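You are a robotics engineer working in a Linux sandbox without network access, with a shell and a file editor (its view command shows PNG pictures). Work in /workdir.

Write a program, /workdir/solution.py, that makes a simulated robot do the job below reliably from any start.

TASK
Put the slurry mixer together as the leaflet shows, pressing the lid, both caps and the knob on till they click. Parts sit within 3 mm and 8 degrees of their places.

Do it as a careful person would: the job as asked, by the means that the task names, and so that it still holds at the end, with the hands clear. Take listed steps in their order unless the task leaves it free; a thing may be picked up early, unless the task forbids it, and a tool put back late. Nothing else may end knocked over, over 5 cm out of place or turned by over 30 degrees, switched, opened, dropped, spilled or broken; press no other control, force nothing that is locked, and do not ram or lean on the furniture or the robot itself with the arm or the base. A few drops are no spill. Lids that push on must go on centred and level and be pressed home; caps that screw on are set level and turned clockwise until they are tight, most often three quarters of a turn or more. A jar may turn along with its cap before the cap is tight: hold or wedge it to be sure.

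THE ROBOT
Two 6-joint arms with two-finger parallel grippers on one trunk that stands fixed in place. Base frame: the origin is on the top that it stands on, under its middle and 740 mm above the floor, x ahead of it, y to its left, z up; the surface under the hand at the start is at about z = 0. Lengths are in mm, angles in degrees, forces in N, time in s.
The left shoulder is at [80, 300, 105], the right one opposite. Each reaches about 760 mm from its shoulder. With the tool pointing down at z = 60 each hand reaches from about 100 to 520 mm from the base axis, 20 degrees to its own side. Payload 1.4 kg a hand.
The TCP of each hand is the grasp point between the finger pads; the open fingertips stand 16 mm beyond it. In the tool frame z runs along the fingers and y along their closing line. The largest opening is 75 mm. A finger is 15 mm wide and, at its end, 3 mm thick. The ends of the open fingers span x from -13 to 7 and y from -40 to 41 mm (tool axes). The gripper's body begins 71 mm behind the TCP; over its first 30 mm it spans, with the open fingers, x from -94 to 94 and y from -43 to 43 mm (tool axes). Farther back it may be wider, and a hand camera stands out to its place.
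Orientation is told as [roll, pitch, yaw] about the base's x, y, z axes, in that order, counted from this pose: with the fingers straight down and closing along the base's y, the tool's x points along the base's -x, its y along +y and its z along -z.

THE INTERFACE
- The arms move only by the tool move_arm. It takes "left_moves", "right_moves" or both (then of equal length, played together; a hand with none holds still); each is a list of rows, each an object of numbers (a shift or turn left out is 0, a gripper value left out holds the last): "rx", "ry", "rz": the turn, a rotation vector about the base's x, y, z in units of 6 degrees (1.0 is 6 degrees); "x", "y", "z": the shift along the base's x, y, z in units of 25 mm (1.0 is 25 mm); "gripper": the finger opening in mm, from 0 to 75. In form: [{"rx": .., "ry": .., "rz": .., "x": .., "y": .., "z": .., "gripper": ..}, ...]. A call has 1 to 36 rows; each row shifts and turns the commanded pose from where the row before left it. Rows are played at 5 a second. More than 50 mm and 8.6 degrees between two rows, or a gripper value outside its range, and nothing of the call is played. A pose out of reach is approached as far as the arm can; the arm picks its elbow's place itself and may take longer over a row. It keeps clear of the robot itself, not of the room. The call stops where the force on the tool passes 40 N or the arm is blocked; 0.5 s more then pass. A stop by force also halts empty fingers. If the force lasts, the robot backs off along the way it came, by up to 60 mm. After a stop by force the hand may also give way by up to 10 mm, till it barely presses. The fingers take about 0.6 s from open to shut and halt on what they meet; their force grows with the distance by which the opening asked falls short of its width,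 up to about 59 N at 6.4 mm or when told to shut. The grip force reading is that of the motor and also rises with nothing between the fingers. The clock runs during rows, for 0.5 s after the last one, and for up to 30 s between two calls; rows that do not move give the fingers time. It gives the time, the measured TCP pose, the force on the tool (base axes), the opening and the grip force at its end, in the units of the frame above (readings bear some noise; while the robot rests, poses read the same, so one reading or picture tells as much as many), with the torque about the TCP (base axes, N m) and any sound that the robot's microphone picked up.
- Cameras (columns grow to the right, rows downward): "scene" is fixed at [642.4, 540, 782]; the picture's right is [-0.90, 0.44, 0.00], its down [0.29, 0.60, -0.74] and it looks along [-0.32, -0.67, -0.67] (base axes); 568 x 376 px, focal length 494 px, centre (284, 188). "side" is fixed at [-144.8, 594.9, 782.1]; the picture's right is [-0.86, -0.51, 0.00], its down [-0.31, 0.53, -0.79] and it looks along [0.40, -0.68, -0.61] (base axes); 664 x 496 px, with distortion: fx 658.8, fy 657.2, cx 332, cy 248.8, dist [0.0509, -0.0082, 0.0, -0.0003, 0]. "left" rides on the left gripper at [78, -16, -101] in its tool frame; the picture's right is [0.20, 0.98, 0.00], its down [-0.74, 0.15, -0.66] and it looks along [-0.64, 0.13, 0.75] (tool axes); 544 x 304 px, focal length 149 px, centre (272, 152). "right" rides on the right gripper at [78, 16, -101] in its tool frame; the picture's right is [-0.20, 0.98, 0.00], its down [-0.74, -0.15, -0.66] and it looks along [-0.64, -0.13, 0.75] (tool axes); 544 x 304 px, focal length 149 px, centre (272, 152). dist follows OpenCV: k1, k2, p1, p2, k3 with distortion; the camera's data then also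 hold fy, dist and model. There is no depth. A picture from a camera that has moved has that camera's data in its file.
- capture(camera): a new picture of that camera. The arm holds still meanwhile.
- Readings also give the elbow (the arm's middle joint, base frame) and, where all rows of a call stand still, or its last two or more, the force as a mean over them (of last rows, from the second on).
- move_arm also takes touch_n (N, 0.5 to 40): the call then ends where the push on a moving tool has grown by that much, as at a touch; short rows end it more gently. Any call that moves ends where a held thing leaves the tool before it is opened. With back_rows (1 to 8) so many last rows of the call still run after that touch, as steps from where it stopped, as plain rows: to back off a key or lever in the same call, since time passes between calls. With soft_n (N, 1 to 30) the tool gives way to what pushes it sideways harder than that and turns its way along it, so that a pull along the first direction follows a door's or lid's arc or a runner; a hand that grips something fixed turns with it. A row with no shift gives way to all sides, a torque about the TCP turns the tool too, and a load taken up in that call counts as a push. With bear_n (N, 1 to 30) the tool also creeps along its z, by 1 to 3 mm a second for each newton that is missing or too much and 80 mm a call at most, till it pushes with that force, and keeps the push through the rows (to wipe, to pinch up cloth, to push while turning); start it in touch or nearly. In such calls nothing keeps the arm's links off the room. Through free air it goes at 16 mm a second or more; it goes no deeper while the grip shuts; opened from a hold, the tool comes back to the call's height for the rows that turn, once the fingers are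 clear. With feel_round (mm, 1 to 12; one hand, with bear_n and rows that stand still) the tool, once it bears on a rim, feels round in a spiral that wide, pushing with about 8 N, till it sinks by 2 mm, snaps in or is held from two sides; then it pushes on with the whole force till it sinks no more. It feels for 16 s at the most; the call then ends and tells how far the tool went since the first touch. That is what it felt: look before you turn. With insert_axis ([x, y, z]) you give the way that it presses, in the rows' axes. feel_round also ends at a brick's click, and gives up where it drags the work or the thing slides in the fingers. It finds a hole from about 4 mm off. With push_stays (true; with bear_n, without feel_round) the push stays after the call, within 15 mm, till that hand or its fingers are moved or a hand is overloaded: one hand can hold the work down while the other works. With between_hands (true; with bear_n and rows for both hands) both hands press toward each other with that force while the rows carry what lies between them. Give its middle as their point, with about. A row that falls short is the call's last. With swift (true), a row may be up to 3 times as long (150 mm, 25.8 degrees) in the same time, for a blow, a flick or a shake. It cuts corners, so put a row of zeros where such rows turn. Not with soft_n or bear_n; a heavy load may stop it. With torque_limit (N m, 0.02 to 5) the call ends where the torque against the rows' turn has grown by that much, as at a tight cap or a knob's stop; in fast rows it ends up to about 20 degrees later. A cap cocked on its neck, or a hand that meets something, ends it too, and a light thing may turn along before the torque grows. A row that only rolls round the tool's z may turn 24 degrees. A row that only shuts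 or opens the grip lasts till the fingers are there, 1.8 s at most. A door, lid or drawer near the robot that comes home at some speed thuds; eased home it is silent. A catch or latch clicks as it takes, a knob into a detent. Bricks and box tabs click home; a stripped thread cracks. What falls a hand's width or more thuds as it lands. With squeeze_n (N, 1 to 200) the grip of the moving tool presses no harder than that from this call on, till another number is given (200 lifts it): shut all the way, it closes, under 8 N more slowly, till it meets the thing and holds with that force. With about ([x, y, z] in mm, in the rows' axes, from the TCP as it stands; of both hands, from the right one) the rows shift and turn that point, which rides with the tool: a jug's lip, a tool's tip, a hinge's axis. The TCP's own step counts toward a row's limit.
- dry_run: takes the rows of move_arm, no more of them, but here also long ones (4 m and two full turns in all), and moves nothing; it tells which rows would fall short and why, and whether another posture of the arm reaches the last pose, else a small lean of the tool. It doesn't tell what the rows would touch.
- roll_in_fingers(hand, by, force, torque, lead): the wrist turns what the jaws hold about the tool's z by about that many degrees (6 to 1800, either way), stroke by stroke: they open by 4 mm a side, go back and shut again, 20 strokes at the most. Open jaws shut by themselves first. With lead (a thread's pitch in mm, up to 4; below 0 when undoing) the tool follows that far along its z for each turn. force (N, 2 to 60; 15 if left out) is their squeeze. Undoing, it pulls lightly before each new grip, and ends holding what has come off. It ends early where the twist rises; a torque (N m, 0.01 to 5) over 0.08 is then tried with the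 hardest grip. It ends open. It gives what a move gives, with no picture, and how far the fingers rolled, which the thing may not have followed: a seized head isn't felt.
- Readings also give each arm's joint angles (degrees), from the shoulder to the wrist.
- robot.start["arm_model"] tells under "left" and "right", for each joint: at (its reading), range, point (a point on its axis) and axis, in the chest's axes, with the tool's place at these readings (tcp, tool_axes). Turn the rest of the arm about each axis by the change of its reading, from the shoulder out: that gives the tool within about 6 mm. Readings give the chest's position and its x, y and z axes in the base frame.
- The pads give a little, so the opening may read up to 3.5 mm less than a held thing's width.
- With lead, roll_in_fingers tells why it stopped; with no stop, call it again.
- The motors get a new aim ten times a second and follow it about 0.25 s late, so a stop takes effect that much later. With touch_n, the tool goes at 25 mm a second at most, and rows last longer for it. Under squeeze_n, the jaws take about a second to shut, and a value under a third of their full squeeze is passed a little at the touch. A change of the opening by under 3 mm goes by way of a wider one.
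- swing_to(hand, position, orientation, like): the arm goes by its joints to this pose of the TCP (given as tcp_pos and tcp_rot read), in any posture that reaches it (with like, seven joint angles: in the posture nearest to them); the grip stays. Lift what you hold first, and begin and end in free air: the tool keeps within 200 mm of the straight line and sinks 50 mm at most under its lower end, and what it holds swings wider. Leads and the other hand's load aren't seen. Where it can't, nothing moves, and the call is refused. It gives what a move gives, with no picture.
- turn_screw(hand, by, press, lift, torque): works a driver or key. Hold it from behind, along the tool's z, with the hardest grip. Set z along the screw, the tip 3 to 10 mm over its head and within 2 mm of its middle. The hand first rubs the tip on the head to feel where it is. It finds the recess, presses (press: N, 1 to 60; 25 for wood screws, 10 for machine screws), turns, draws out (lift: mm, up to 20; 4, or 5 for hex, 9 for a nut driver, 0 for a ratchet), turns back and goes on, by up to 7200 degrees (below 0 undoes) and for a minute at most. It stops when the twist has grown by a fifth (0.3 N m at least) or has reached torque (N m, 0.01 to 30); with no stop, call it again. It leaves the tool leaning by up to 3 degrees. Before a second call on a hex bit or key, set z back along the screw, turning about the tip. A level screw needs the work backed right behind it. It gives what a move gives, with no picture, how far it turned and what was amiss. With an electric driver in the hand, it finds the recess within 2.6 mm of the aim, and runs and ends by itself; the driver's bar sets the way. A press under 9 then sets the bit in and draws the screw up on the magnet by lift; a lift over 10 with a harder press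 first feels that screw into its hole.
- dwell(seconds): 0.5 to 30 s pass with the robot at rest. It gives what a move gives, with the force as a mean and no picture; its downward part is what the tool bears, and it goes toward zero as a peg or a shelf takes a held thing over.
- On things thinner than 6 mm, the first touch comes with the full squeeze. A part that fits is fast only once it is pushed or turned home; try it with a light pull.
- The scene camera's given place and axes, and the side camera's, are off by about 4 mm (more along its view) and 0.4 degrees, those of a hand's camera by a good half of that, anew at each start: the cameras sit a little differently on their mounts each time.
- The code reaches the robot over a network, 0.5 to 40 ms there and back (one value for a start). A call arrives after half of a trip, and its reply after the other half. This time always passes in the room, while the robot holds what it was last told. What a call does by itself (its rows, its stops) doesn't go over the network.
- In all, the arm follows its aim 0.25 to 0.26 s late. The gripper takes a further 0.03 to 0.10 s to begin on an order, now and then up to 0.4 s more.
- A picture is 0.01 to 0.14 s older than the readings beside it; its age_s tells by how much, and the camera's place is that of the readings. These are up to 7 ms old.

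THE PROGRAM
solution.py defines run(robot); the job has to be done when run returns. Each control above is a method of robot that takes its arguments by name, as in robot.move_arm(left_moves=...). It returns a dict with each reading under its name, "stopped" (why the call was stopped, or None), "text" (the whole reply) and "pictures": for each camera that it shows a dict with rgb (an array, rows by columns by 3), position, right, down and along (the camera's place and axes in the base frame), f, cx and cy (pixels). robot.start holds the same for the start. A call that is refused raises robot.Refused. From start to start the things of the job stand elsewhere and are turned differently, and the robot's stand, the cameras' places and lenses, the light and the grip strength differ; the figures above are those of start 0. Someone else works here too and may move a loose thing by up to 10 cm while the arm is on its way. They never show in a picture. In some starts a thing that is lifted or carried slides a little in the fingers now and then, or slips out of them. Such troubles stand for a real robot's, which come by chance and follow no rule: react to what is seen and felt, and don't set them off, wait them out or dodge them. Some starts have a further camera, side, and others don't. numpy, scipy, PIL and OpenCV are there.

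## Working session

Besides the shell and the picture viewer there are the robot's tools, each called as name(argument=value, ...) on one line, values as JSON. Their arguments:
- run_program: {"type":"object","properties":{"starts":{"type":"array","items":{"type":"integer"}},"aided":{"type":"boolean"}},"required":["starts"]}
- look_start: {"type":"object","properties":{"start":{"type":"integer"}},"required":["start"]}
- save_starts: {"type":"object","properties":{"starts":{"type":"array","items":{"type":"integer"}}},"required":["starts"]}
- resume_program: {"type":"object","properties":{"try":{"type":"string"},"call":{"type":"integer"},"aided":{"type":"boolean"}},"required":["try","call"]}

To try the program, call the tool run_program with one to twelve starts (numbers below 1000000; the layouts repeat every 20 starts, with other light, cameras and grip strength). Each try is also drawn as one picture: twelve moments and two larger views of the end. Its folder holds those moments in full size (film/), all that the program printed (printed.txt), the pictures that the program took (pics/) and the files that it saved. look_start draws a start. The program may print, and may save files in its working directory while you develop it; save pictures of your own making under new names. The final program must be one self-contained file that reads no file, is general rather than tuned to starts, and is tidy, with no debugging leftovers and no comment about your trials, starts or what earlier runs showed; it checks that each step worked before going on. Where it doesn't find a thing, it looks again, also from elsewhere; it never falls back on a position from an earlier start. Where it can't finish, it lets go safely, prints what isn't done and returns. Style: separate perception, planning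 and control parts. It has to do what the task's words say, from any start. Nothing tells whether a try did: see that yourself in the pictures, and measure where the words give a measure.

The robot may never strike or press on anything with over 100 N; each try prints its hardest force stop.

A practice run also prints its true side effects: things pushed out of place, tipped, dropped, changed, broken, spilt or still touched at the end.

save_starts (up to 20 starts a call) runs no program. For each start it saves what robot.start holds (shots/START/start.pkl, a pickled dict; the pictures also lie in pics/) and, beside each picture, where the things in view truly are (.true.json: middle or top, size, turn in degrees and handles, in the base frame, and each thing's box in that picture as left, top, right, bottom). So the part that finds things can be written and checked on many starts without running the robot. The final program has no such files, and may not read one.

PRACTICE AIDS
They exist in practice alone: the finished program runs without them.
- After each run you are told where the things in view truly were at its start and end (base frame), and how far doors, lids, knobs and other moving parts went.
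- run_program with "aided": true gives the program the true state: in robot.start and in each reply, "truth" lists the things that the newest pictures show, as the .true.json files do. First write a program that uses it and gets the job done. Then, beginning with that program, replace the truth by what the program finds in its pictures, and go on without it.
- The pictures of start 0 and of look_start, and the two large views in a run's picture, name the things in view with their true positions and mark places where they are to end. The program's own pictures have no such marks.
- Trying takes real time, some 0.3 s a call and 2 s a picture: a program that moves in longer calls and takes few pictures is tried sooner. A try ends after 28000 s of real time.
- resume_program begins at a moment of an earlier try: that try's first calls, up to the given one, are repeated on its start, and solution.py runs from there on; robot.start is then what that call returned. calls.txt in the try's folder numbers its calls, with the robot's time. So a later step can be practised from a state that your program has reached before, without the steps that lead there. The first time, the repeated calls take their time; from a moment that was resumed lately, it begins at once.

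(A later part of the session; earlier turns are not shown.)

```bash
cd /workdir && cat m/c_build.py m/h_control.py m/f_scene.py
```

```text
# ======================================================================
# Models: the robot
# ======================================================================

JOINTS = [0, 1, 3, 4, 5, 6]     # the readings list a seventh joint that these arms do not have
# Cuts through a finger in the tool's frame: z, least x, greatest x, thickness.
FINGER = np.array([(15, -4, 5, 2.5), (-8, -24, 7, 7), (-36, -46, 7, 18), (-50, -63, 7, 23),
                   (-63, -76, 7, 23)], float)
PAD = np.array([-2.0, 0.0, 10.0])       # where the fingertips hold a part


def hand_shape(opening):
    """What a hand hides from a camera."""
    hand = Shape()
    for side, cuts in itertools.product((1, -1), (FINGER[:2], FINGER[1:])):
        hand.solid([(x, side * (opening / 2 + y), z)
                    for z, back, front, thick in cuts for x in (back, front) for y in (0, thick)])
    hand.solid(list(itertools.product((-94, 6), (-43, 43), (-92, -63))))
    return hand.prism(30 * heading(np.arange(0, 360, 30)) - (44, 0, 0), -140, -92)


def hand_balls(opening, lens):
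    """Balls (x, y, z, radius) in the tool's frame that fill a hand and its camera."""
    balls = []
    for z in (14, 10, 5, -1, -8, -17, -27, -39, -53):
        back, front, thick = (np.interp(-z, -FINGER[:, 0], FINGER[:, k]) for k in (1, 2, 3))
        r = max(thick / 2, 2)
        for x, side in itertools.product(np.linspace(back + r, front - r, 5), (1, -1)):
            balls.append((x, side * (opening / 2 + r), z, r + 0.3))
    balls += [(x, y, -77, 17) for x in (-80, -56, -32, -8) for y in (-30, 0, 30)]
    balls += [(-44, 0, z, 32) for z in (-110, -140, -175)]
    camera = lens + (7, 0, -8)
    balls += [(*(camera + share * ((-44, 0, -128) - camera)), 8) for share in (0.2, 0.35, 0.5, 0.65)]
    return np.array(balls + [(*camera, 18)], float)


class Kinematics:
    """An arm as its motors see it. Joint angles and poses may come in stacks."""

    SQUARE = np.array([0, 0, 90, 90, 90, 0.0])      # upper arm upright, forearm level, fingers down
    STRETCHED = 24.0                                # the elbow is not opened beyond this

    def __init__(self, start, side):
        model, chest = start["arm_model"][side], np.round(start["chest position"])
        self.limits = np.array(model["range"], float)[JOINTS]
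        self.limits[2, 0] = self.STRETCHED
        self.zero = np.array(model["at"])[JOINTS]
        self.points = np.array(model["point"])[JOINTS] + chest
        self.axes = unit(np.array(model["axis"])[JOINTS])
        square = self.links(self.SQUARE)
        self.zero = self.SQUARE
        self.tool = pose(apply(square[5], model["tcp"] + chest), FINGERS_DOWN)
        self.axes = np.array([link[:3, :3] @ axis for link, axis in zip(square, self.axes)]).round()
        self.points = np.array([apply(link, point) for link, point in zip(square, self.points)]).round()
        self.points[4:] = (*self.points[3, :2], self.points[4, 2])
        self.foot = self.points[0] * (1, 1, 0)

    def links(self, q):
        """How each of the six links has moved from the reference posture."""
        turns = rot((np.asarray(q, float) - self.zero)[..., None] * self.axes)
        links = pose(self.points - np.einsum("...jab,jb->...ja", turns, self.points), turns)
        for j in range(1, 6):
            links[..., j, :, :] = links[..., j - 1, :, :] @ links[..., j, :, :]
        return links

    def forward(self, q):
        return self.links(q)[..., 5, :, :] @ self.tool

    def backward(self, tool):
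        """Joint angles with the elbow up; beyond the limits where the pose is out of reach."""
        shoulder, elbow, fore, wrist = self.points[1:5] - self.foot
        at = apply(tool, apply(inverse(self.tool), self.points[4])) - self.foot
        swing = bearing(at)
        m = rot(np.multiply.outer(-swing, UP)) @ tool[..., :3, :3] @ FINGERS_DOWN
        pitch = np.arctan2(m[..., 0, 2], m[..., 2, 2])
        lean, roll = -np.arcsin(m[..., 1, 2].clip(-1, 1)), np.arctan2(m[..., 1, 0], m[..., 1, 1])
        out = norm(at[..., :2], axis=-1) - shoulder[0] + norm(fore - wrist) * np.sin(pitch)
        up = at[..., 2] - shoulder[2] + norm(fore - wrist) * np.cos(pitch)
        a, b, c = norm(elbow - shoulder), norm(fore - elbow), np.hypot(out, up)
        lift = np.arctan2(out, up) - np.arccos(np.clip((a * a + c * c - b * b) / (2 * a * c), -1, 1))
        bend = np.arccos(np.clip((c * c - a * a - b * b) / (2 * a * b), -1, 1)) - np.arccos((fore - elbow)[2] / b)
        turns = np.stack([np.radians(swing), lift, bend, pitch - lift - bend, lean, roll], -1)
        return self.zero + np.degrees(turns) * self.axes.sum(1)

    def room(self, q):
        """Degrees to the nearest joint limit."""
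        return np.minimum(q - self.limits[:, 0], self.limits[:, 1] - q).min(-1)

    def within(self, q, room):
        """The nearest posture that leaves this room to all joint limits."""
        return np.clip(q, self.limits[:, 0] + room, self.limits[:, 1] - room)

    def loads(self, q):
        """The links' weight on shoulder, elbow and wrist, in units of about that on a level forearm."""
        pitch = np.radians(np.cumsum((q - self.SQUARE)[..., 1:4], -1))
        hand = -0.4 * np.sin(pitch[..., 2])
        fore = hand + np.cos(pitch[..., 1] - 0.24)
        return np.stack([fore + 1.6 * np.sin(pitch[..., 0]), fore, hand], -1)

    def levers(self, q, point):
        """How a point that rides on the hand moves with each joint, in mm per radian."""
        links = self.links(q)
        return np.array([np.cross(link[:3, :3] @ axis, point - apply(link, at))
                         for link, axis, at in zip(links, self.axes, self.points)])


class Unknown:
    """Numbers to be estimated, each expected within its sigma of zero."""

    def __init__(self, sigma):
        self.sigma = np.maximum(np.array(sigma, float), 1e-3)
        self.value = np.zeros(len(self.sigma))


class ArmModel:
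    """Where an arm truly is, given its readings and what pictures have told of their errors."""

    def __init__(self, start, side):
        self.side = side
        self.kinematics = Kinematics(start, side)
        self.base_error = Unknown([7, 7, 7, 1.3, 1.3, 1.3])
        self.joint_error = Unknown([1.5] * 6)
        self.sag = Unknown([0.5] * 3)
        self.mount_error = Unknown([2, 2, 2, 0.3, 0.3, 0.3])
        self.errors = [self.base_error, self.joint_error, self.sag, self.mount_error]
        self.drift = Unknown([3, 3, 3, 0.6, 0.6, 0.6])      # what the model misses where the hand now is
        self.posture = None
        self.read(start)
        self.mount = inverse(self.kinematics.forward(self.q)) @ camera_pose(start["pictures"][side])

    @property
    def q(self):
        return self.posture.q

    @property
    def opening(self):
        return self.posture.opening

    def read(self, reply):
        turn = Rotation.from_euler("xyz", reply[self.side + "_tcp_rot"], degrees=True).as_matrix()
        q = self.kinematics.backward(pose(reply[self.side + "_tcp_pos"], turn @ FINGERS_DOWN))
        self.posture = Posture(self, q, reply[self.side + "_gripper_width"])

    def read_picture(self, picture):
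        q = self.kinematics.backward(camera_pose(picture) @ inverse(self.mount))
        self.posture = Posture(self, q, self.opening)

    def frame(self):
        return self.posture.frame()

    def unknowns(self):
        return self.posture.unknowns()

    def _base(self):
        foot = pose(self.kinematics.foot)
        return foot @ twist(self.base_error.value) @ inverse(foot)

    def _slip(self, q):
        """True minus read joint angles: a fixed part, and the give under the links' weight."""
        slip = np.zeros(np.shape(q)) + self.joint_error.value
        slip[..., 1:4] += self.kinematics.loads(q) * (1, 1, 3) * self.sag.value
        return slip

    def links(self, q):
        return self._base() @ self.kinematics.links(q + self._slip(q))

    def pose_at(self, q):
        return self.links(q)[..., 5, :, :] @ self.kinematics.tool @ twist(self.drift.value)

    def joints_for(self, tool):
        q = self.kinematics.backward(inverse(self._base()) @ tool @ inverse(twist(self.drift.value)))
        return q - self._slip(q - self._slip(q))


class Posture:
    """A hand at one moment. The joints have some play that the readings do not show."""

    def __init__(self, arm, q, opening):
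        self.arm, self.q, self.opening = arm, q, opening
        self.play = Unknown([0.15, 0.04, 0.05, 0.1, 0.15, 0.1])

    def frame(self):
        return self.arm.pose_at(self.q + self.play.value)

    def unknowns(self):
        return self.arm.errors + [self.arm.drift, self.play]


def camera_pose(picture):
    axes = np.array([picture[k] for k in ("right", "down", "along")], float).T
    return pose(picture["position"], Rotation.from_matrix(axes).as_matrix())


# ======================================================================
# Control: moving an arm whose joints stick
# ======================================================================

SQUEEZE = 40        # N


class Arm:
    """Drives one arm along paths of joint angles.

    A joint only moves once its command leads it by a band of about a degree. The driver
    keeps track of the command, learns the bands and leads each joint by its own.
    """

    ROWS = 36
    ROW_KEYS = ("x", "y", "z", "rx", "ry", "rz")
    ROW_UNITS = np.array([25, 25, 25, 6, 6, 6.0])
    SHAKE = np.array([1.1, 1, -1, 1, 1, 1])     # shoulder against elbow, so that the hand hardly moves
    STIFFNESS = np.array([80, 80, 80, 10, 10, 10]) * 1000.0     # N mm per radian

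    def __init__(self, robot, model):
        self.robot, self.model, self.side = robot, model, model.side
        self.kinematics = model.kinematics
        self.aim = self.kinematics.forward(model.q)
        self.band = np.array([0.5, 1.2, 1.1, 1.15, 1.15, 0.85])
        self.middle = np.array([0.0, -0.15, -0.1, 0.0, 0.0, 0.0])
        self.reply = robot.start
        self.clicks = 0

    @property
    def command(self):
        return self.kinematics.backward(self.aim)

    def _bands(self, q):
        bands = np.zeros(np.shape(q)) + self.band
        bands[..., 1] *= 0.48 + 0.39 * abs(self.kinematics.loads(q)[..., 0])
        return bands

    def _poses(self, commands):
        return self.kinematics.forward(self.kinematics.within(commands, 0.7))

    def _rows(self, commands):
        """Rows that lead through these commands, rounded as the robot does, and the aim after each."""
        aim, rows, aims = self.aim, [], []
        for goal in self._poses(commands):
            pieces = int(max(norm(difference(aim, goal).reshape(2, 3), axis=1) / (45, 8))) + 1
            for left in range(pieces, 0, -1):
                step = difference(aim, goal) / left
                step = np.r_[step[:3].round(1), step[3:].round(2)]
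                aim = pose(aim[:3, 3] + step[:3], rot(step[3:]) @ aim[:3, :3])
                rows.append(dict(zip(self.ROW_KEYS, (step / self.ROW_UNITS).tolist())))
                aims.append(aim)
        return rows, aims

    def play(self, commands, opening=None, **options):
        rows, aims = self._rows(commands)
        if opening is not None:
            rows[0]["gripper"] = float(opening)
        for first in range(0, len(rows), self.ROWS):
            part = rows[first:first + self.ROWS]
            try:
                self.reply = self.robot.move_arm(**{self.side + "_moves": part}, **options)
            except self.robot.Refused as refusal:
                raise Setback(str(refusal)) from refusal
            self.model.read(self.reply)
            self.aim = aims[first + len(part) - 1]
            self.clicks += bool(re.search("heard:.*(snap|click)", self.reply["text"]))
            if self.reply["stopped"] or "out of reach" in self.reply["text"]:
                self.aim = self.kinematics.forward(self.model.q)
                raise Setback(self.reply["stopped"] or f"the {self.side} arm fell short")

    def _learn(self, short):
        """Allow for a lasting miss. Beyond a small bias of the joints, it shows that the aim has slipped."""
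        wanted = self.middle + short
        self.middle = wanted.clip(-0.5, 0.5)
        self.aim = self.kinematics.forward(self.command - wanted + self.middle)

    def allows(self, path, stops=()):
        """Whether the robot itself would let the arm take this path, and then settle at these postures."""
        picks = path[np.linspace(0, len(path) - 1, min(len(path), 26)).round().astype(int)]
        commands = list(picks[1:] + np.sign(np.diff(picks, axis=0)) * self._bands(picks[1:]))
        commands += [q + swing * self.SHAKE * self._bands(q) for q in stops for swing in (-1.6, 1.6)]
        poses = np.r_[[self.aim], self._poses(commands + self.middle)]
        rows = [dict(zip(self.ROW_KEYS, step))
                for step in (difference(poses[:-1], poses[1:]) / self.ROW_UNITS).tolist()]
        try:
            return "fall short" not in self.robot.dry_run(**{self.side + "_moves": rows})["text"]
        except self.robot.Refused:
            return False

    def glide(self, path, pace=22.0, opening=None, free=True):
        """Follow a path from where the arm is, by pace mm a row at most, gently at both ends."""
        path = np.array([self.model.q, *path])
        steps = difference(*(self.kinematics.forward(part) for part in (path[:-1], path[1:])))
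        lengths = np.max([norm(steps[:, :3], axis=1), 4 * norm(steps[:, 3:], axis=1),
                          2 * abs(np.diff(path, axis=0)).max(1)], 0)
        way = np.r_[0, np.cumsum(lengths + 1e-9)]
        count = int(way[-1] / pace) + 5
        speeds = np.min([np.arange(1, count + 1) / 3, np.arange(count, 0, -1) / 5, np.ones(count)], 0)
        marks = np.r_[0, np.cumsum(speeds)] / speeds.sum() * way[-1]
        goals = np.array([np.interp(marks, way, joint) for joint in path.T]).T
        leads = np.clip(np.diff(goals, axis=0) / speeds[:, None] * speeds.sum() / 0.25, -1, 1)
        commands = list(goals[1:] + self.middle + leads * self._bands(goals[1:]))
        self.play(commands + commands[-1:] * 3 + [path[-1] + self.middle], opening)
        short = free * (path[-1] - self.model.q)
        if np.any(abs(short) > 0.5 + self.band):
            _note('RESYNC', self.side, short, self.model.q.round())
            self.aim = self.kinematics.forward(self.command - short)
            self.glide(path[-1:], 4, free=False)
        else:
            short = short.clip(-0.8, 0.8) * (abs(path[-1] - path[0]) > 1.5) * (abs(leads[-1]) == 1)
            self._learn(0.2 * short)
            self.band += 0.12 * short * leads[-1]

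    def slide(self, frames, pace=6.0, opening=None, free=True):
        """Move the hand in straight lines through these poses."""
        frames = [self.model.frame(), *np.reshape(frames, (-1, 4, 4))]
        poses = np.concatenate([between(a, b, np.linspace(0, 1, 9)[1:]) for a, b in zip(frames, frames[1:])])
        path = self.model.joints_for(poses)
        if self.kinematics.room(path).min() < -3 or self.kinematics.room(path[-1]) < 0:
            raise Setback("the way is out of the arm's reach")
        self.glide(self.kinematics.within(path, 0.7), pace, opening, free)

    def settle(self, frame, within, tries=3):
        """Come to rest exactly at a pose close by, by shaking the joints about it less and less."""
        q = self.model.joints_for(frame)
        swings = np.linspace(1.6, 0.45, 32) * (-1) ** (np.arange(32) // 2)
        for _ in range(tries):
            if norm(difference(frame, self.model.frame())[:3] * (1, 1, 0.6)) < within:
                break
            self.play(q + self.middle + np.outer([0, *swings, 0], self.SHAKE * self._bands(q)))
            self._learn(0.5 * np.clip(q - self.model.q, -1, 1))
            _note('  settle', difference(frame, self.model.frame()))

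    def push(self, q, point, force, rows=6):
        """Bear on what the hand meets at posture q, with a force at this point."""
        goal = q + self.middle + np.degrees(self.kinematics.levers(q, point) @ force / self.STIFFNESS)
        self.play([*np.linspace(self.command, goal, rows + 1)[1:], *[goal] * 3])

    def grip(self, opening, force=SQUEEZE):
        self.play([self.command] * 4, opening, squeeze_n=force)
        return self.model.opening


# ======================================================================
# Perception: keeping track of the scene
# ======================================================================

FOUND = 0.42                                    # the least likeness that counts as a find
THERE = 0.27                                    # the least edge match of a thing that is where expected,
FAINT = 0.18                                    # and of one that is clear or seen through the jug
LOOSE = on_table(2, 4)                          # how well the pose of a part on the table is known,
IN_HAND = [1.2, 1.2, 1.2, 1.5, 1.5, 3.0]        # that of a held part,
JUG_PLAY = on_table(1.5, 2)                     # and that of the jug


class Scene:
    """What is known of the arms and the things, kept up to date with the hands' cameras."""

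    def __init__(self, robot):
        self.robot = robot
        self.left, self.right = (ArmModel(robot.start, side) for side in ("left", "right"))
        self.things = []
        self.homes = []         # places on the table where parts have stood
        self.fence = 0.0        # the leaflet stands beyond the farthest part

    def other(self, arm):
        return self.left if arm is self.right else self.right

    def the(self, kind):
        return next(thing for thing in self.things if thing.kind is kind)

    def mixer(self):
        """The jug and all that has been put on it."""
        return [thing for thing in self.things if thing.rests_on(self.the(JUG))]

    def held(self):
        return next((thing for thing in self.things if thing.parent is self.right), None)

    def yard(self):
        """Border lines of the area in which nothing stands but the mixer's parts."""
        return ConvexHull(np.array([*self.homes, self.right.kinematics.foot])[:, :2]).equations

    def picture(self, arm):
        picture = self.robot.capture(camera=arm.side)["pictures"][arm.side]
        arm.read_picture(picture)
        return View(arm, picture, self.other(arm))

    def look(self, *arms):
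        """Take pictures, and find from them where the hands truly are among the things that stand about."""
        views = [self.picture(arm) for arm in arms]
        standing = [thing for thing in self.things if thing is not self.held()]
        for view in views:
            realign([view], standing, view.arm.drift, self.things)
            adjust([view], standing, [view.arm.drift], self.things, (2, 1.5))
        _note('drift', *[view.arm.drift.value.round(1) for view in views])
        return views

    def calibrate(self, views):
        """Estimate the arms' errors and the poses of all things together."""
        free = self.left.errors + self.right.errors + [view.posture.play for view in views]
        adjust(views, self.things, free + [thing.shift for thing in self.things], reaches=(4, 3, 2, 1.5))

    def take_stock(self, views):
        """Find all parts in pictures from all round, and return the kinds that are missing."""
        self.things = []
        calibrate_roughly(views)
        missing = [LID, KNOB, SPOUT_CAP, SPACER, STAND, BEATER, BEATER]
        for faint in ([], [JUG, SHAFT_CAP, BUSH, CRANK], []):
            sweep, missing = Sweep(views), missing + faint
            for kind in list(missing):
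                score, thing = sweep.find(kind, self.things)
                _note('find', kind.name, float(score), thing and thing.position)
                if score > FOUND:
                    self.things.append(thing.loosen(on_table(5, 10)))
                    missing.remove(kind)
            self.calibrate(views)
            for thing in self.things:
                self.find_turn(views, thing)
        if not missing:
            for thing in self.things:
                self.note_home(thing.loosen(JUG_PLAY if thing.kind is JUG else LOOSE))
            shaft = Thing(SHAFT).put(pose(STAND.height * UP), [0.3, 0.3, 0, 1, 1, 10], self.the(STAND))
            self.things.append(shaft)
            self.find_turn(views, shaft)
        return missing

    def note_home(self, thing):
        self.homes.append(thing.position * (1, 1, 0))
        self.fence = max(self.fence, thing.extent()[:, 0].max() + 12)

    def update(self, views):
        """Find again what has been moved or has fallen, and return the things that are still missing."""
        loose = [thing for thing in self.things if not thing.parent]
        gone = [thing for thing in loose if not self.confirm(best_views(views, thing, 6), thing, FOUND)]
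        sweep = Sweep(views)
        for thing in list(gone):
            others = [t for t in self.things if not any(t.rests_on(lost) for lost in gone)]
            score, found = sweep.find(thing.kind, others)
            _note('refind', thing.kind.name, float(score), found and found.position, _truth(thing.kind.name))
            if score > FOUND:
                self.find_turn(views, thing.put(found.frame(), thing.shift.sigma))
                self.note_home(thing)
                gone.remove(thing)
        shaft = self.the(SHAFT)
        if shaft.parent is self.the(STAND):
            self.find_turn(views, shaft)
            gone += [] if self.confirm(best_views(views, shaft, 6), shaft) else [shaft]
        return gone

    def find_turn(self, views, thing):
        """Try a thing at all turns about its axis."""
        if thing.kind.period:
            views, origin, sigma = best_views(views, thing, 9), thing.local(), thing.shift.sigma
            turns = origin @ turned(np.arange(0, thing.kind.period, 5.0))
            best = max(turns, key=lambda turn: likeness(views, thing.put(turn, sigma, thing.parent)))
            adjust(views, [thing.put(best, sigma, thing.parent)], [thing.shift], self.things)

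    def confirm(self, views, thing, least=THERE):
        """Fit a thing anew about where it was. If it is not there, leave it as it was and say so."""
        before = thing.loosen().shift
        for scale in (1, 3):
            thing.loosen(scale * np.maximum(before.sigma, LOOSE))
            fit(views, thing, self.things)
            _note('confirm', thing.kind.name, float(presence(views, thing, self.things)), thing.shift.value)
            if presence(views, thing, self.things) > least:
                thing.loosen(before.sigma)
                return True
            thing.shift = before
        return False

    def hold(self, part, local, sigma=IN_HAND):
        """Take a part to be in the right hand. Sigma counts from its waist, with y from finger to finger."""
        pad, beside = apply(inverse(local), [PAD, PAD + (0, 1, 0)])
        pivot = upright((*part.kind.waist.at, pad[2]), bearing(beside - pad) - 90)
        return part.put(local @ pivot, sigma, self.right, inverse(pivot))

    def refit_hold(self, views):
        """Fit the held part, allowing that it has slid along its axis or swung between the fingers."""
        part = self.held()
        was, waist = part.local(), part.kind.waist
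        stayed = fit(views, self.hold(part, was), self.things), part.local()
        slack = [2, 0, 0.4 * (waist.high - waist.low), 0, 3 if part.kind is SHAFT else 8, 5 * (part.kind is CRANK)]
        search(views, self.hold(part, was, slack), self.things, 3000)
        score = fit(views, self.hold(part, part.local()), self.things)
        _note('hold', float(stayed[0]), float(score), difference(was, stayed[1]), difference(was, part.local()), self.right.opening)
        if score < stayed[0] + (0.05 if len(views) > 1 or part.kind is SHAFT else 0.2):
            self.hold(part, stayed[1] if len(views) > 1 or part.kind.period else was)
        return max(score, stayed[0])

    def watch(self, views):
        """Fit the poses of the mixer and of the held part."""
        things = self.mixer() + [thing for thing in self.things if thing is self.held()]
        jug, shaft = self.the(JUG), self.the(SHAFT)
        if self.jug_match(views) < THERE + 0.08:
            realign(views, self.mixer(), jug.loosen(on_table(6, 8)).shift, self.things)
            jug.loosen(JUG_PLAY)
        elif np.any(abs(jug.shift.value) > 1.5 * jug.shift.sigma):
            jug.loosen()
        if shaft.rests_on(jug):
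            shaft.origin, shaft.shift.value[5] = shaft.origin @ turned(shaft.shift.value[5]), 0.0
            realign(views, [thing for thing in things if thing.rests_on(shaft)], shaft.shift, self.things)
        if self.held():
            search(views, self.held().loosen(), self.things, 200)
        adjust(views, self.things, [view.arm.drift for view in views] + [thing.shift for thing in things])
        _note('watch', *[f'{t.kind.name} {presence(views, t, self.things):.2f} {t.shift.value}' for t in things if t.kind in (JUG, SHAFT, LID, CRANK) or t.parent is self.right])
        _snap(views, things)
        if self.jug_match(views) < (THERE if len(views) > 1 else FAINT):
            raise Lost("the jug is not where it was")

    def jug_match(self, views):
        return max(presence(views, thing, self.things) for thing in self.mixer() if thing.kind in (JUG, LID))

    def sits(self, views, part, slack):
        """Whether a part of the mixer is seen on its seat or at most slack above it."""
        scores = likeness(views, part, self.things, part.shift.value + np.outer(range(60), np.eye(6)[2]))
        _note('sits', part.kind.name, float(presence(views, part, self.things)), scores[:8], scores[4:].max())
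        return scores.argmax() <= slack and scores.max() > (0.75 if part.kind is BEATER else 1.2) * FAINT
```

```bash
cd /workdir && cat m/d_view.py m/e_find.py m/z_dev.py
```

```text
# ======================================================================
# Perception: pictures, and fitting shapes to their edges
# ======================================================================

WORK_AREA = np.array([(30.0, -520.0), (570.0, 230.0)])      # corners of the table part that is searched


class Thing:
    """A part and its pose: origin, then a small unknown shift, then the way it lies there."""

    def __init__(self, kind):
        self.kind, self.shape = kind, kind.shape
        self.put(np.eye(4), np.zeros(6))

    def put(self, origin, sigma, parent=None, lie=np.eye(4)):
        turn_shows = bool(self.kind.period) or abs(lie[2, 2]) < 0.99
        self.origin, self.parent, self.lie = origin, parent, lie
        self.shift = Unknown(np.multiply(sigma, [1, 1, 1, 1, 1, turn_shows]))
        return self

    def place(self):
        """What it takes to put the thing back where it now is."""
        return self.origin @ twist(self.shift.value), self.shift.sigma, self.parent, self.lie

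    def loosen(self, sigma=None):
        """Take the present estimate as the expected pose, from which it may have moved by sigma."""
        sigma = self.shift.sigma if sigma is None else sigma
        return self.put(self.origin @ twist(self.shift.value), sigma, self.parent, self.lie)

    def local(self, shift=None):
        return self.origin @ twist(self.shift.value if shift is None else shift) @ self.lie

    def frame(self, shift=None):
        return self.parent.frame() @ self.local(shift) if self.parent else self.local(shift)

    def unknowns(self):
        return [self.shift] + (self.parent.unknowns() if self.parent else [])

    def rests_on(self, other):
        return other.shift in self.unknowns()

    def extent(self):
        return apply(self.frame(), self.shape.samples[:, :3])

    @property
    def position(self):
        return self.frame()[:3, 3]


def on_table(shift, turn):
    return [shift, shift, 0, 0, 0, turn]


def sample(image, uv):
    """Bilinear samples of an image at an array of pixel places; zero outside it."""
    if not uv.size:
        return np.zeros(uv.shape[:-1] + image.shape[2:], np.float32)
    flat = np.ascontiguousarray(uv, np.float32).reshape(-1, uv.shape[-2], 2)
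    return cv2.remap(image, flat, None, cv2.INTER_LINEAR).reshape(uv.shape[:-1] + image.shape[2:])


def slopes(rgb):
    smooth = cv2.GaussianBlur(rgb, (0, 0), 0.5)
    return cv2.Scharr(smooth, cv2.CV_32F, 1, 0) / 32, cv2.Scharr(smooth, cv2.CV_32F, 0, 1) / 32


def grain_of(slope_x, slope_y, faint):
    """Edge directions as double-angle vectors: of length one on clear edges, zero on plain ground."""
    mean = np.full((1, 3), 1 / 3)
    xx, yy, xy = (cv2.transform(p, mean) for p in (slope_x ** 2, slope_y ** 2, slope_x * slope_y))
    return np.dstack([xx - yy, 2 * xy]) / (xx + yy + faint ** 2)[..., None]


def doubled(normals):
    x, y = normals[..., 0], normals[..., 1]
    return np.stack([x * x - y * y, 2 * x * y], -1)


class View:
    """One picture of a hand's camera."""

    def __init__(self, arm, picture, other_arm):
        self.arm, self.posture = arm, arm.posture
        self.hands = [(hand_shape(a.opening), a.posture) for a in (arm, other_arm)]
        self.rgb = np.asarray(picture["rgb"]).astype(np.float32)
        self.size = np.array(self.rgb.shape[1::-1])
        self.focal = picture["f"]
        self.centre = np.array([picture["cx"], picture["cy"]]) - 0.5
        self.slope_x, self.slope_y = slopes(self.rgb)
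        self.grain = grain_of(self.slope_x, self.slope_y, 5.0)
        self.open = self._beside_hand()
        self.hsv = cv2.cvtColor(self.rgb / self._table_colour(), cv2.COLOR_RGB2HSV)

    def _beside_hand(self):
        mask = np.ones(self.rgb.shape[:2], np.float32)
        for *_, corners in self.hands[0][0].solids:
            uv = self.project(apply(self.posture.frame(), corners)).clip(-9999, 9999)
            cv2.fillConvexPoly(mask, cv2.convexHull(uv.astype(np.int32)), 0.0)
        return cv2.erode(mask, np.ones((7, 7)), borderValue=0)

    def _table_colour(self):
        spots = np.stack(np.meshgrid(*np.linspace(*WORK_AREA, 60)[8:-8].T, 0), -1).reshape(-1, 3)
        uv = self.project(spots)
        colours = sample(self.rgb, uv[sample(self.open, uv) > 0.99])
        if len(colours) < 50:
            colours = self.rgb[self.open > 0][::50]
        greyest = np.argsort(np.ptp(colours, axis=1) / (colours.max(1) + 1))[:len(colours) * 3 // 4]
        return np.median(colours[greyest], 0).clip(1)

    def frame(self):
        return self.posture.frame() @ self.arm.mount @ twist(self.arm.mount_error.value)

    def unknowns(self):
        return self.posture.unknowns()

    def pixels(self, points):
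        """Pixel places of points that are given in the camera's frame."""
        return points[..., :2] / np.maximum(points[..., 2:], 0.01) * self.focal + self.centre

    def project(self, points):
        return self.pixels(apply(inverse(self.frame()), points))

    def on_level(self, uv, z):
        """Where the rays of pixels meet a level plane, and how far off that is along the view."""
        camera = self.frame()
        rays = np.c_[(uv - self.centre) / self.focal, np.ones(len(uv))] @ camera[:3, :3].T
        depth = (z - camera[2, 3]) / np.minimum(rays[:, 2], -1e-6)
        return camera[:3, 3] + rays * depth[:, None], depth

    def painted(self, paint):
        low, high = zip(*paint)
        return cv2.inRange(self.hsv, np.array(low, float), np.array(high, float)).astype(np.float32) / 255

    def shows(self, points, things=()):
        """Which points are in the picture and not behind a hand or one of these things."""
        camera = self.frame()
        uv = self.pixels(apply(inverse(camera), points))
        shown = np.all((uv > 3) & (uv < self.size - 4), -1)
        for shape, link, margin in [(t.shape, t, -0.35) for t in things] + [(*h, 1.0) for h in self.hands]:
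            if shown.any():
                into = inverse(link.frame())
                shown[shown] = ~shape.hides(apply(into, points[shown]), apply(into, camera[:3, 3]), margin)
        return shown

    def outline(self, thing, others=()):
        """A thing's visible edge points, in its own frame, and their normals in the picture."""
        frame = thing.frame()
        seen = inverse(self.frame()) @ frame
        eye = inverse(seen)[:3, 3]
        points, along, keep = thing.shape.edges_from(eye)
        keep &= abs(np.sum(along * unit(points - eye), 1)) < 0.99
        near = [t for t in others if t is not thing and norm((t.position - frame[:3, 3])[:2]) < 130]
        keep[keep] = self.shows(apply(frame, points[keep]), [thing] + near)
        points, along = points[keep], along[keep]
        step = self.pixels(apply(seen, points + 0.1 * along)) - self.pixels(apply(seen, points))
        return points, unit(step[:, ::-1] * [1, -1])

    def nearest_edges(self, uv, normals, reach):
        """For each point, the likeliest edge along its normal, and how clear that edge is."""
        steps = np.arange(-reach - 0.5, reach + 0.51, 0.5)
        across = normals[:, None]
        at = uv[:, None] + steps[:, None] * across
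        slope = sample(self.slope_x, at) * across[..., :1] + sample(self.slope_y, at) * across[..., 1:]
        profile = cv2.GaussianBlur(np.sqrt(np.mean(slope ** 2, -1)), (3, 1), 0.8)
        before, middle, after = profile[:, :-2], profile[:, 1:-1], profile[:, 2:]
        peaks = (middle > before) & (middle >= after)
        merit = peaks * np.sqrt(middle) * np.exp(-0.5 * (steps[1:-1] / (0.7 * reach)) ** 2)
        best = (np.arange(len(uv)), merit.argmax(1))
        bend = np.minimum(before[best] + after[best] - 2 * middle[best], -1e-6)
        offset = steps[1:-1][best[1]] + 0.25 * np.clip((before[best] - after[best]) / bend, -1, 1)
        strength = middle[best] * peaks[best]
        return uv + offset[:, None] * normals, strength ** 2 / (strength ** 2 + 5.0 ** 2)

    def detail(self, points):
        """Pixels per millimetre at these points."""
        return self.focal / apply(inverse(self.frame()), points)[..., 2].clip(100)


# Points of a thing, and the pixels at which they were seen. Only the distance along the normal counts.
Sighting = namedtuple("Sighting", "view thing points pixels normals weights")


def sensitivity(link, free):
    """How a thing or a camera moves (shift and turn about the base's origin) per sigma of each unknown."""
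    back, own, columns = inverse(link.frame()), link.unknowns(), []
    for unknown in free:
        for k, sigma in enumerate(unknown.sigma):
            moved = np.eye(4)
            if unknown in own:
                unknown.value[k] += 1e-3 * sigma
                moved = link.frame() @ back
                unknown.value[k] -= 1e-3 * sigma
            columns.append([*moved[:3, 3], moved[2, 1], moved[0, 2], moved[1, 0]])
    return np.array(columns).T / 1e-3


def solve(sightings, free, tolerance):
    """Robust least squares: set the free unknowns so that the sightings agree."""
    links = {link for s in sightings for link in (s.view, s.thing)}
    moves = {link: sensitivity(link, free) for link in links}
    for _ in range(4):
        frames = {link: link.frame() for link in links}
        pull = -np.concatenate([u.value / u.sigma for u in free])
        stiffness = np.eye(len(pull))
        for s in sightings:
            points = apply(frames[s.thing], s.points)
            seen = apply(inverse(frames[s.view]), points)
            miss = np.sum((s.pixels - s.view.pixels(seen)) * s.normals, 1)
            rows = np.c_[s.normals, -np.sum(s.normals * seen[:, :2], 1) / seen[:, 2]]
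            rows = rows * s.view.focal / seen[:, 2:] @ frames[s.view][:3, :3].T
            rows = np.c_[rows, np.cross(points, rows)]
            weighted = rows.T * s.weights / (1 + (miss / tolerance) ** 2) ** 2
            relative = moves[s.thing] - moves[s.view]
            stiffness += relative.T @ (weighted @ rows) @ relative
            pull += relative.T @ (weighted @ miss)
        step = np.linalg.solve(stiffness, pull)
        for unknown, part in zip(free, np.split(step, np.cumsum([len(u.sigma) for u in free]))):
            unknown.value += part * unknown.sigma


def adjust(views, things, free, others=(), reaches=(2.5, 2.0, 1.5)):
    """Draw the outlines of things onto the edges in the pictures."""
    for reach in reaches:
        sightings = []
        for view, thing in itertools.product(views, things):
            points, normals = view.outline(thing, {*things, *others})
            if len(points) >= 5:
                placed = apply(thing.frame(), points)
                pixels, clear = view.nearest_edges(view.project(placed), normals, reach)
                weights = 4 * clear * view.detail(placed).clip(max=1) ** 2
                sightings.append(Sighting(view, thing, points, pixels, normals, weights))
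        solve(sightings, free, reach / 2.5)


def edge_match(views, thing, outlines, shifts):
    """How well a thing's outlines lie on edges, for a stack of shifts: from 0 (chance) to 1."""
    frames, total, count = thing.frame(shifts), 0.0, 3.0
    for view, (points, normals) in zip(views, outlines):
        if len(points):
            weights = view.detail(apply(frames[0], points)) ** 2
            grain = sample(view.grain, view.pixels(apply(inverse(view.frame()) @ frames, points)))
            total = total + grain.reshape(len(frames), -1) @ (doubled(normals) * weights[:, None]).ravel()
            count += weights.sum()
    return np.zeros(len(frames)) + total / count


def paint_match(views, thing, shifts, others=()):
    """The share of a thing's core that shows its paint, for a stack of shifts."""
    cores, total, count = apply(thing.frame(shifts), thing.kind.core), 0.03, 0.05
    for view in views:
        weights = view.shows(cores[0], [t for t in others if t is not thing]) * view.detail(cores[0]) ** 2
        if weights.any():
            total = total + sample(view.painted(thing.kind.paint), view.project(cores)) @ weights
            count += weights.sum()
    return np.zeros(len(cores)) + total / count


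def presence(views, thing, others):
    """How well a thing's outlines lie on edges where it is now thought to be."""
    return edge_match(views, thing, [view.outline(thing, others) for view in views], thing.shift.value[None])[0]


def likeness(views, thing, others=(), shifts=None):
    """How much the pictures look as if the thing were there."""
    stack = thing.shift.value[None] if shifts is None else shifts
    edges = edge_match(views, thing, [view.outline(thing, others) for view in views], stack)
    scores = edges * (0.25 + 0.75 * np.minimum(paint_match(views, thing, stack, others) / 0.7, 1))
    return scores[0] if shifts is None else scores


def close_in(unknown, rate, count):
    """Try values all over an unknown's range, closing in on that which is rated best."""
    random = np.random.default_rng(0)
    best = np.array([unknown.value, np.zeros(6)])
    for spread in (1.0, 0.5, 0.25, 0.1):
        tries = best[random.integers(len(best), size=count)]
        tries = np.r_[best, tries + random.normal(size=(count, 6)) * unknown.sigma * spread]
        scores = rate(tries) - 0.004 * np.sum((tries / unknown.sigma) ** 2, 1)
        best = tries[np.argsort(-scores)[:8]]
        unknown.value = best[0].copy()


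def search(views, thing, others=(), count=400):
    close_in(thing.shift, lambda shifts: likeness(views, thing, others, shifts), count)


def realign(views, things, unknown, others):
    """Search for the value of an unknown that moves many outlines at once."""
    outlines = [(view, thing, *view.outline(thing, others)) for view in views for thing in things]

    def pixels():
        return np.concatenate([view.project(apply(thing.frame(), points)) for view, thing, points, _ in outlines])

    before, uv, moves = unknown.value, pixels(), []
    for nudge in 0.01 * np.eye(6):
        unknown.value = before + nudge
        moves.append((pixels() - uv) / 0.01)
    weights = np.concatenate([v.detail(apply(t.frame(), points)) ** 2 for v, t, points, _ in outlines])
    grains = doubled(np.concatenate([normals for *_, normals in outlines])) * weights[:, None] / (weights.sum() + 3)
    seen_in = np.repeat([views.index(view) for view, *_ in outlines], [len(points) for _, _, points, _ in outlines])

    def rate(values):
        at = uv + np.tensordot(values - before, moves, 1)
        return sum(np.tensordot(sample(view.grain, at[:, seen_in == k]), grains[seen_in == k], 2)
                   for k, view in enumerate(views))

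    unknown.value = before
    close_in(unknown, rate, 300)


def fit(views, thing, others=(), count=400):
    """Find a thing near where it is expected, and tell how well it then matches."""
    search(views, thing, others, count)
    adjust(views, [thing], [thing.shift], others, (2.0, 1.5))
    return likeness(views, thing, others)


# ======================================================================
# Perception: finding things on the table
# ======================================================================

def patches(view, kind):
    """Pixel and rough place of each patch of colour that could be this part."""
    _, _, boxes, middles = cv2.connectedComponentsWithStats(view.painted(kind.paint).astype(np.uint8))
    places, depths = view.on_level(middles, kind.core[0, 2])
    width = 2 * kind.shape.tubes[0][3]
    for (x, y, w, h, area), uv, place, depth in list(zip(boxes, middles, places, depths))[1:]:
        whole = view.open[y:y + h, x:x + w].min() > 0
        size = np.sqrt(area * depth / norm(place - view.frame()[:3, 3])) * depth / view.focal / width
        if whole and 0.55 < size < 1.1 + kind.height / 80 and np.all((place[:2] > WORK_AREA[0]) & (place[:2] < WORK_AREA[1])):
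            yield uv, place


def calibrate_roughly(views):
    """Take the largest errors out of the arm models, with the brightly coloured parts as marks."""
    marks, candidates = [], {}
    for kind in (LID, KNOB, SPOUT_CAP, SPACER):
        found = [(view, uv, place) for view in views for uv, place in patches(view, kind)]
        if len(found) >= 3:
            places = np.array([place for *_, place in found])
            closeness = np.exp(-(cdist(places, places) / 30) ** 2)
            crowd = [sum(other is view and norm(p - place) < 100 for other, _, p in found)
                     for view, _, place in found]
            middle = places[np.argmax(closeness @ (1 / np.array(crowd) ** 2))]
            marks.append(Thing(kind).put(pose(middle), [30, 30, 1, 0, 0, 0]))
            candidates[marks[-1]] = found
    free = [mark.shift for mark in marks] + [e for arm in {v.arm: 0 for v in views} for e in arm.errors]
    for tolerance in (20, 10, 5, 3, 2):
        sightings = []
        for mark, view in itertools.product(marks, views):
            pixels = [uv for seen_in, uv, _ in candidates[mark] if seen_in is view]
            if pixels:
                uv = min(pixels, key=lambda p: norm(p - view.project(mark.position)))
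                weight = 0.3 if mark.kind is LID else 1.0
                sightings.append(Sighting(view, mark, np.zeros((2, 3)), uv, np.eye(2), weight))
        solve(sightings, free, tolerance)


class Sweep:
    """Many pictures laid onto level planes. Edges that truly lie at a plane's height add up there."""

    CELL = 1.5
    RIM = 110       # cells of padding, enough for the longest part

    def __init__(self, views, area=WORK_AREA):
        self.views, self.corner = views, area[0]
        xs, ys = (np.arange(low, high, self.CELL) for low, high in area.T)
        self.grid = np.stack(np.meshgrid(xs, ys, 0.0), -1)[:, :, 0].astype(np.float32)
        self.layers = {}

    def layer(self, z):
        if z not in self.layers:
            total, count = 0.0, 0.03
            for view in self.views:
                seen = cv2.transform(self.grid, (inverse(view.frame()) @ pose(z * UP))[:3])
                uv = view.pixels(seen).astype(np.float32)
                weight = sample(view.open, uv) * (view.focal / seen[..., 2].clip(150)) ** 2
                total = total + grain_of(*slopes(sample(view.rgb, uv)), 4.0) * weight[..., None]
                count = count + weight[..., None]
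            rim = (self.RIM, self.RIM)
            self.layers[z] = np.pad((total / count).astype(np.float32), (rim, rim, (0, 0)))
        return self.layers[z]

    def match(self, shape, frame):
        """For every cell, how well the level edges of a shape match when it is moved there."""
        eye = apply(inverse(frame), 1e4 * UP)
        points, along, keep = shape.edges_from(eye)
        points, along = apply(frame, points), along @ frame[:3, :3].T
        keep = np.flatnonzero(keep & (abs(along[:, 2]) < 0.5))
        rows, columns = self.grid.shape[:2]
        total = np.zeros((rows, columns), np.float32)
        for point, direction in zip(points[keep], -doubled(unit(along[keep, :2]))):
            x, y = np.round(point[:2] / self.CELL).astype(int) + self.RIM
            layer = self.layer(1 + 2.25 * round((point[2] - 1) / 2.25))
            total += cv2.transform(layer[y:y + rows, x:x + columns], direction[None])
        return total / len(keep)

    def guesses(self, kind, lie, count):
        """The likeliest poses for a part that lies this way."""
        period = kind.period if abs(lie[2, 2]) > 0.99 else 360
        yaws = np.arange(0, max(period, 1), 3.0 if kind is SHAFT else 6.0)
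        scores = np.array([self.match(kind.shape, upright((0, 0, 0), yaw) @ lie) for yaw in yaws])
        best = scores.max(0)
        peaks = np.argwhere(best >= cv2.dilate(best, np.ones((7, 7))))
        for row, column in peaks[np.argsort(-best[tuple(peaks.T)])[:count]]:
            yield upright(self.grid[row, column], yaws[scores[:, row, column].argmax()])

    def find(self, kind, others, lies=(np.eye(4),)):
        """The best match for a part where none of the others is, and its likeness."""
        guesses = [Thing(kind).put(origin, on_table(1.5, 5), lie=lie)
                   for lie in lies for origin in self.guesses(kind, lie, 25)]
        guesses = [g for g in guesses if not any(overlap(g, other) for other in others)]
        guesses.sort(key=lambda g: -likeness(best_views(self.views, g, 4), g))
        results = [(fit(best_views(self.views, g, 6), g, others, 100), g) for g in guesses[:3]]
        return max(results, key=lambda result: result[0], default=(0.0, None))


def overlap(thing, other):
    core = apply(inverse(other.frame()) @ thing.frame(), thing.kind.core)
    return other.shape.distance(core).min() < 0


def best_views(views, thing, count):
    core = apply(thing.frame(), thing.kind.core)
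    return sorted(views, key=lambda v: -sample(v.open, v.project(core)) @ v.detail(core))[:count]




import pickle as _pickle, time as _time, re as _re, os as _os
np.set_printoptions(precision=2, suppress=True, linewidth=200)
class Recorder:
    def __init__(s, robot):
        s._r = robot; s.start = robot.start; s.Refused = robot.Refused; s.log = [('start', {}, robot.start)]
    def __getattr__(s, name):
        def call(**kw):
            try: o = getattr(s._r, name)(**kw)
            except s.Refused as e:
                s.log.append((name, kw, {'refused': str(e)})); _note('REFUSED', str(e)); raise
            s.log.append((name, kw, o))
            if name not in ('capture', 'dry_run'):
                extra = [l for l in o['text'].split('\n') if not _re.match(r'(left|right)_|chest|time|(left|right) joints', l)]
                if extra: _note('TEXT', *extra)
            return o
        return call
_NOTES = []
def _note(*a):
    _NOTES.append('%d %s' % (len(_REC.log) - 1, ' '.join('%.2f' % x if isinstance(x, float) else str(x) for x in a)))
def _truth(name):
    for _, _, o in _REC.log[::-1][:1]:
        return [(t['centre'], t['yaw'], t['tilt'], t['foot_top_z']) for t in o.get('truth', []) if t['name'].endswith(name)]
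_SNAPS = []
def _snap(views, things):
    n = len(_REC.log) - 1
    held = [t for t in things if isinstance(t.parent, ArmModel)] or things[-1:]
    c = apply(held[0].frame(), (0, 0, -18 * (held[0].kind is SHAFT and isinstance(held[0].parent, ArmModel))))
    for k, v in enumerate(views):
        _SNAPS.append((n - len(views) + 1 + k, v.project(c), [v.project(apply(t.frame(), v.outline(t, things)[0])) for t in things]))
_KINDS = {k.name: k for k in (JUG, STAND, SHAFT, BEATER, SPACER, LID, SPOUT_CAP, BUSH, CRANK, SHAFT_CAP, KNOB)}
_STATES = {}
def _state(job):
    s = job.scene
    return dict(done=len(job.done), fence=float(s.fence), homes=np.array(s.homes).tolist(), things=[(t.kind.name, t.origin.tolist(), t.shift.sigma.tolist(), t.shift.value.tolist(), -2 if t.parent is s.right else s.things.index(t.parent) if t.parent else -1, t.lie.tolist()) for t in s.things],
        arms=[([e.value.tolist() for e in a.model.errors], a.aim.tolist(), [a.band.tolist(), a.middle.tolist()], a.model.mount.tolist(), a.model.q.tolist(), a.model.opening) for a in (job.eye, job.hand)])
def _save(job):
    _STATES[len(_REC.log) - 1] = _state(job); _note('SAVE', len(job.done), 'cpu %.0f' % _time.process_time())
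_RESUME = None
def _restore(robot):
    if _RESUME is None: return None
    st, start = _RESUME
    robot.start = start
    job = Job(robot); s = job.scene
    job.done = STEPS[:st['done']]; s.fence = st['fence']; s.homes = list(np.array(st['homes']))
    s.things = [Thing(_KINDS[t[0]]) for t in st['things']]
    for t, (_, o, sg, v, p, lie) in zip(s.things, st['things']):
        t.put(np.array(o), sg, s.right if p == -2 else None if p < 0 else s.things[p], np.array(lie)); t.shift.value = np.array(v)
    for a, (er, c, b, m, q, op) in zip((job.eye, job.hand), st['arms']):
        for e, v in zip(a.model.errors, er): e.value = np.array(v)
        a.aim, (a.band, a.middle), a.model.mount = np.array(c), np.array(b), np.array(m); a.model.posture = Posture(a.model, np.array(q), op)
    return job
_run = run
def run(robot):
    global _REC
    _REC = Recorder(robot)
    try: _run(_REC)
    except Exception as e:
        import traceback; _note('CRASH', traceback.format_exc()[-900:]); print('CRASH', repr(e))
    finally:
        _note('END cpu %.0f' % _time.process_time())
        _pickle.dump(_REC.log, open('log.pkl', 'wb')); open('notes.txt', 'w').write('\n'.join(_NOTES) + '\n')
        _pickle.dump((_SNAPS, _STATES, _REC.start), open('snaps.pkl', 'wb'))
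```

```bash
cd /workdir && cat n.sh; grep -n -E "SAVE|SETBACK|grasp|grip|down" runs/020_start14/notes.txt | cut -c1-200 | head -80
```

```text
# n.sh run from to [exclude]
awk -v a=$2 -v b=$3 '$1+0>=a && $1+0<=b' runs/$1/notes.txt | grep -v "${4:-xxxx}" | sed 's/  */ /g; s/\[ /[/g; s/ \]/]/g; s/\.0\([],)]\)/\1/g' | cut -c1-${5:-230}
13:44 SAVE 0 cpu 57
14:44 grasp shaft 45.12 True tilt 35 [ 38.  26.  73.  49. 109.  26.] [ 42.  -4. 109.  43. 109.  26.]
17:48 down [ 0.14  2.23 -4.22 -0.1   0.5   0.72]
21:51 down [-1.   -0.35  1.73  0.26  0.08  0.34]
22:52 grip 7.30
48:79 SAVE 1 cpu 60
49:79 grasp beater 32.38 True tilt 25 [ 62.  10. 115.  33.  75. -37.] [ 36.   4. 116.  34.  89.  -5.]
52:83 down [ 1.35  1.91  2.34  0.23 -0.28 -0.1 ]
55:85 down [ 0.73  1.23  2.04  0.54 -0.17  0.08]
57:87 grip 16.50
80:112 SAVE 2 cpu 65
81:112 grasp spacer 12.09 True tilt 45 [  15.   37.   84.   65.   45. -105.] [ 28.  -9. 133.  14.  68. -27.]
84:116 down [ 0.54 -1.36  0.61 -0.27 -0.11 -0.1 ]
88:117 SETBACK it is not where it was
99:148 grasp spacer 12.42 True tilt 40 [  17.   36.   83.   63.   50. -102.] [ 29.  -6. 127.  21.  71. -28.]
102:152 down [ 2.49  0.31  2.15 -0.02 -0.91  0.06]
105:154 down [ 7.69  4.7  10.89  1.66 -2.25 -0.14]
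109:158 SETBACK the fingers did not close on it
129:196 grasp spacer 16.04 True tilt 40 [ 17.  35.  86.  59.  50. -96.] [ 43.  -7. 128.  21. 107.  18.]
133:201 down [-1.76 -1.3   1.24  0.06  0.29  0.07]
136:203 down [ 4.22 -1.54  5.08  0.57 -0.73 -0.77]
140:207 SETBACK the fingers did not close on it
159:245 grasp spacer 16.53 True tilt 40 [  17.   38.   81.   65.   50. -102.] [ 42.  -7. 128.  21. 107.  18.]
163:250 down [ 3.06  1.41  2.46  0.7  -1.13 -0.21]
170:254 SETBACK it is not where it was
188:292 grasp spacer 17.29 True tilt 40 [  17.   38.   80.   66.   50. -104.] [ 43.  -7. 128.  21. 107.  19.]
192:297 down [ 1.92  1.19  3.75  0.64 -0.56 -0.21]
199:303 down [ 6.94  3.54 10.9   1.78 -1.52 -0.74]
203:307 SETBACK the fingers did not close on it
224:347 grasp spacer 13.16 True tilt 35 [ 19.  33.  87.  61.  55. -98.] [ 42.  -5. 124.  28. 106.  22.]
228:352 down [ 4.83  2.37  2.93  0.91 -1.24 -0.08]
235:358 down [ 8.83  7.45 10.54  2.88 -2.   -0.8 ]
237:360 SETBACK the fingers did not close on it
```

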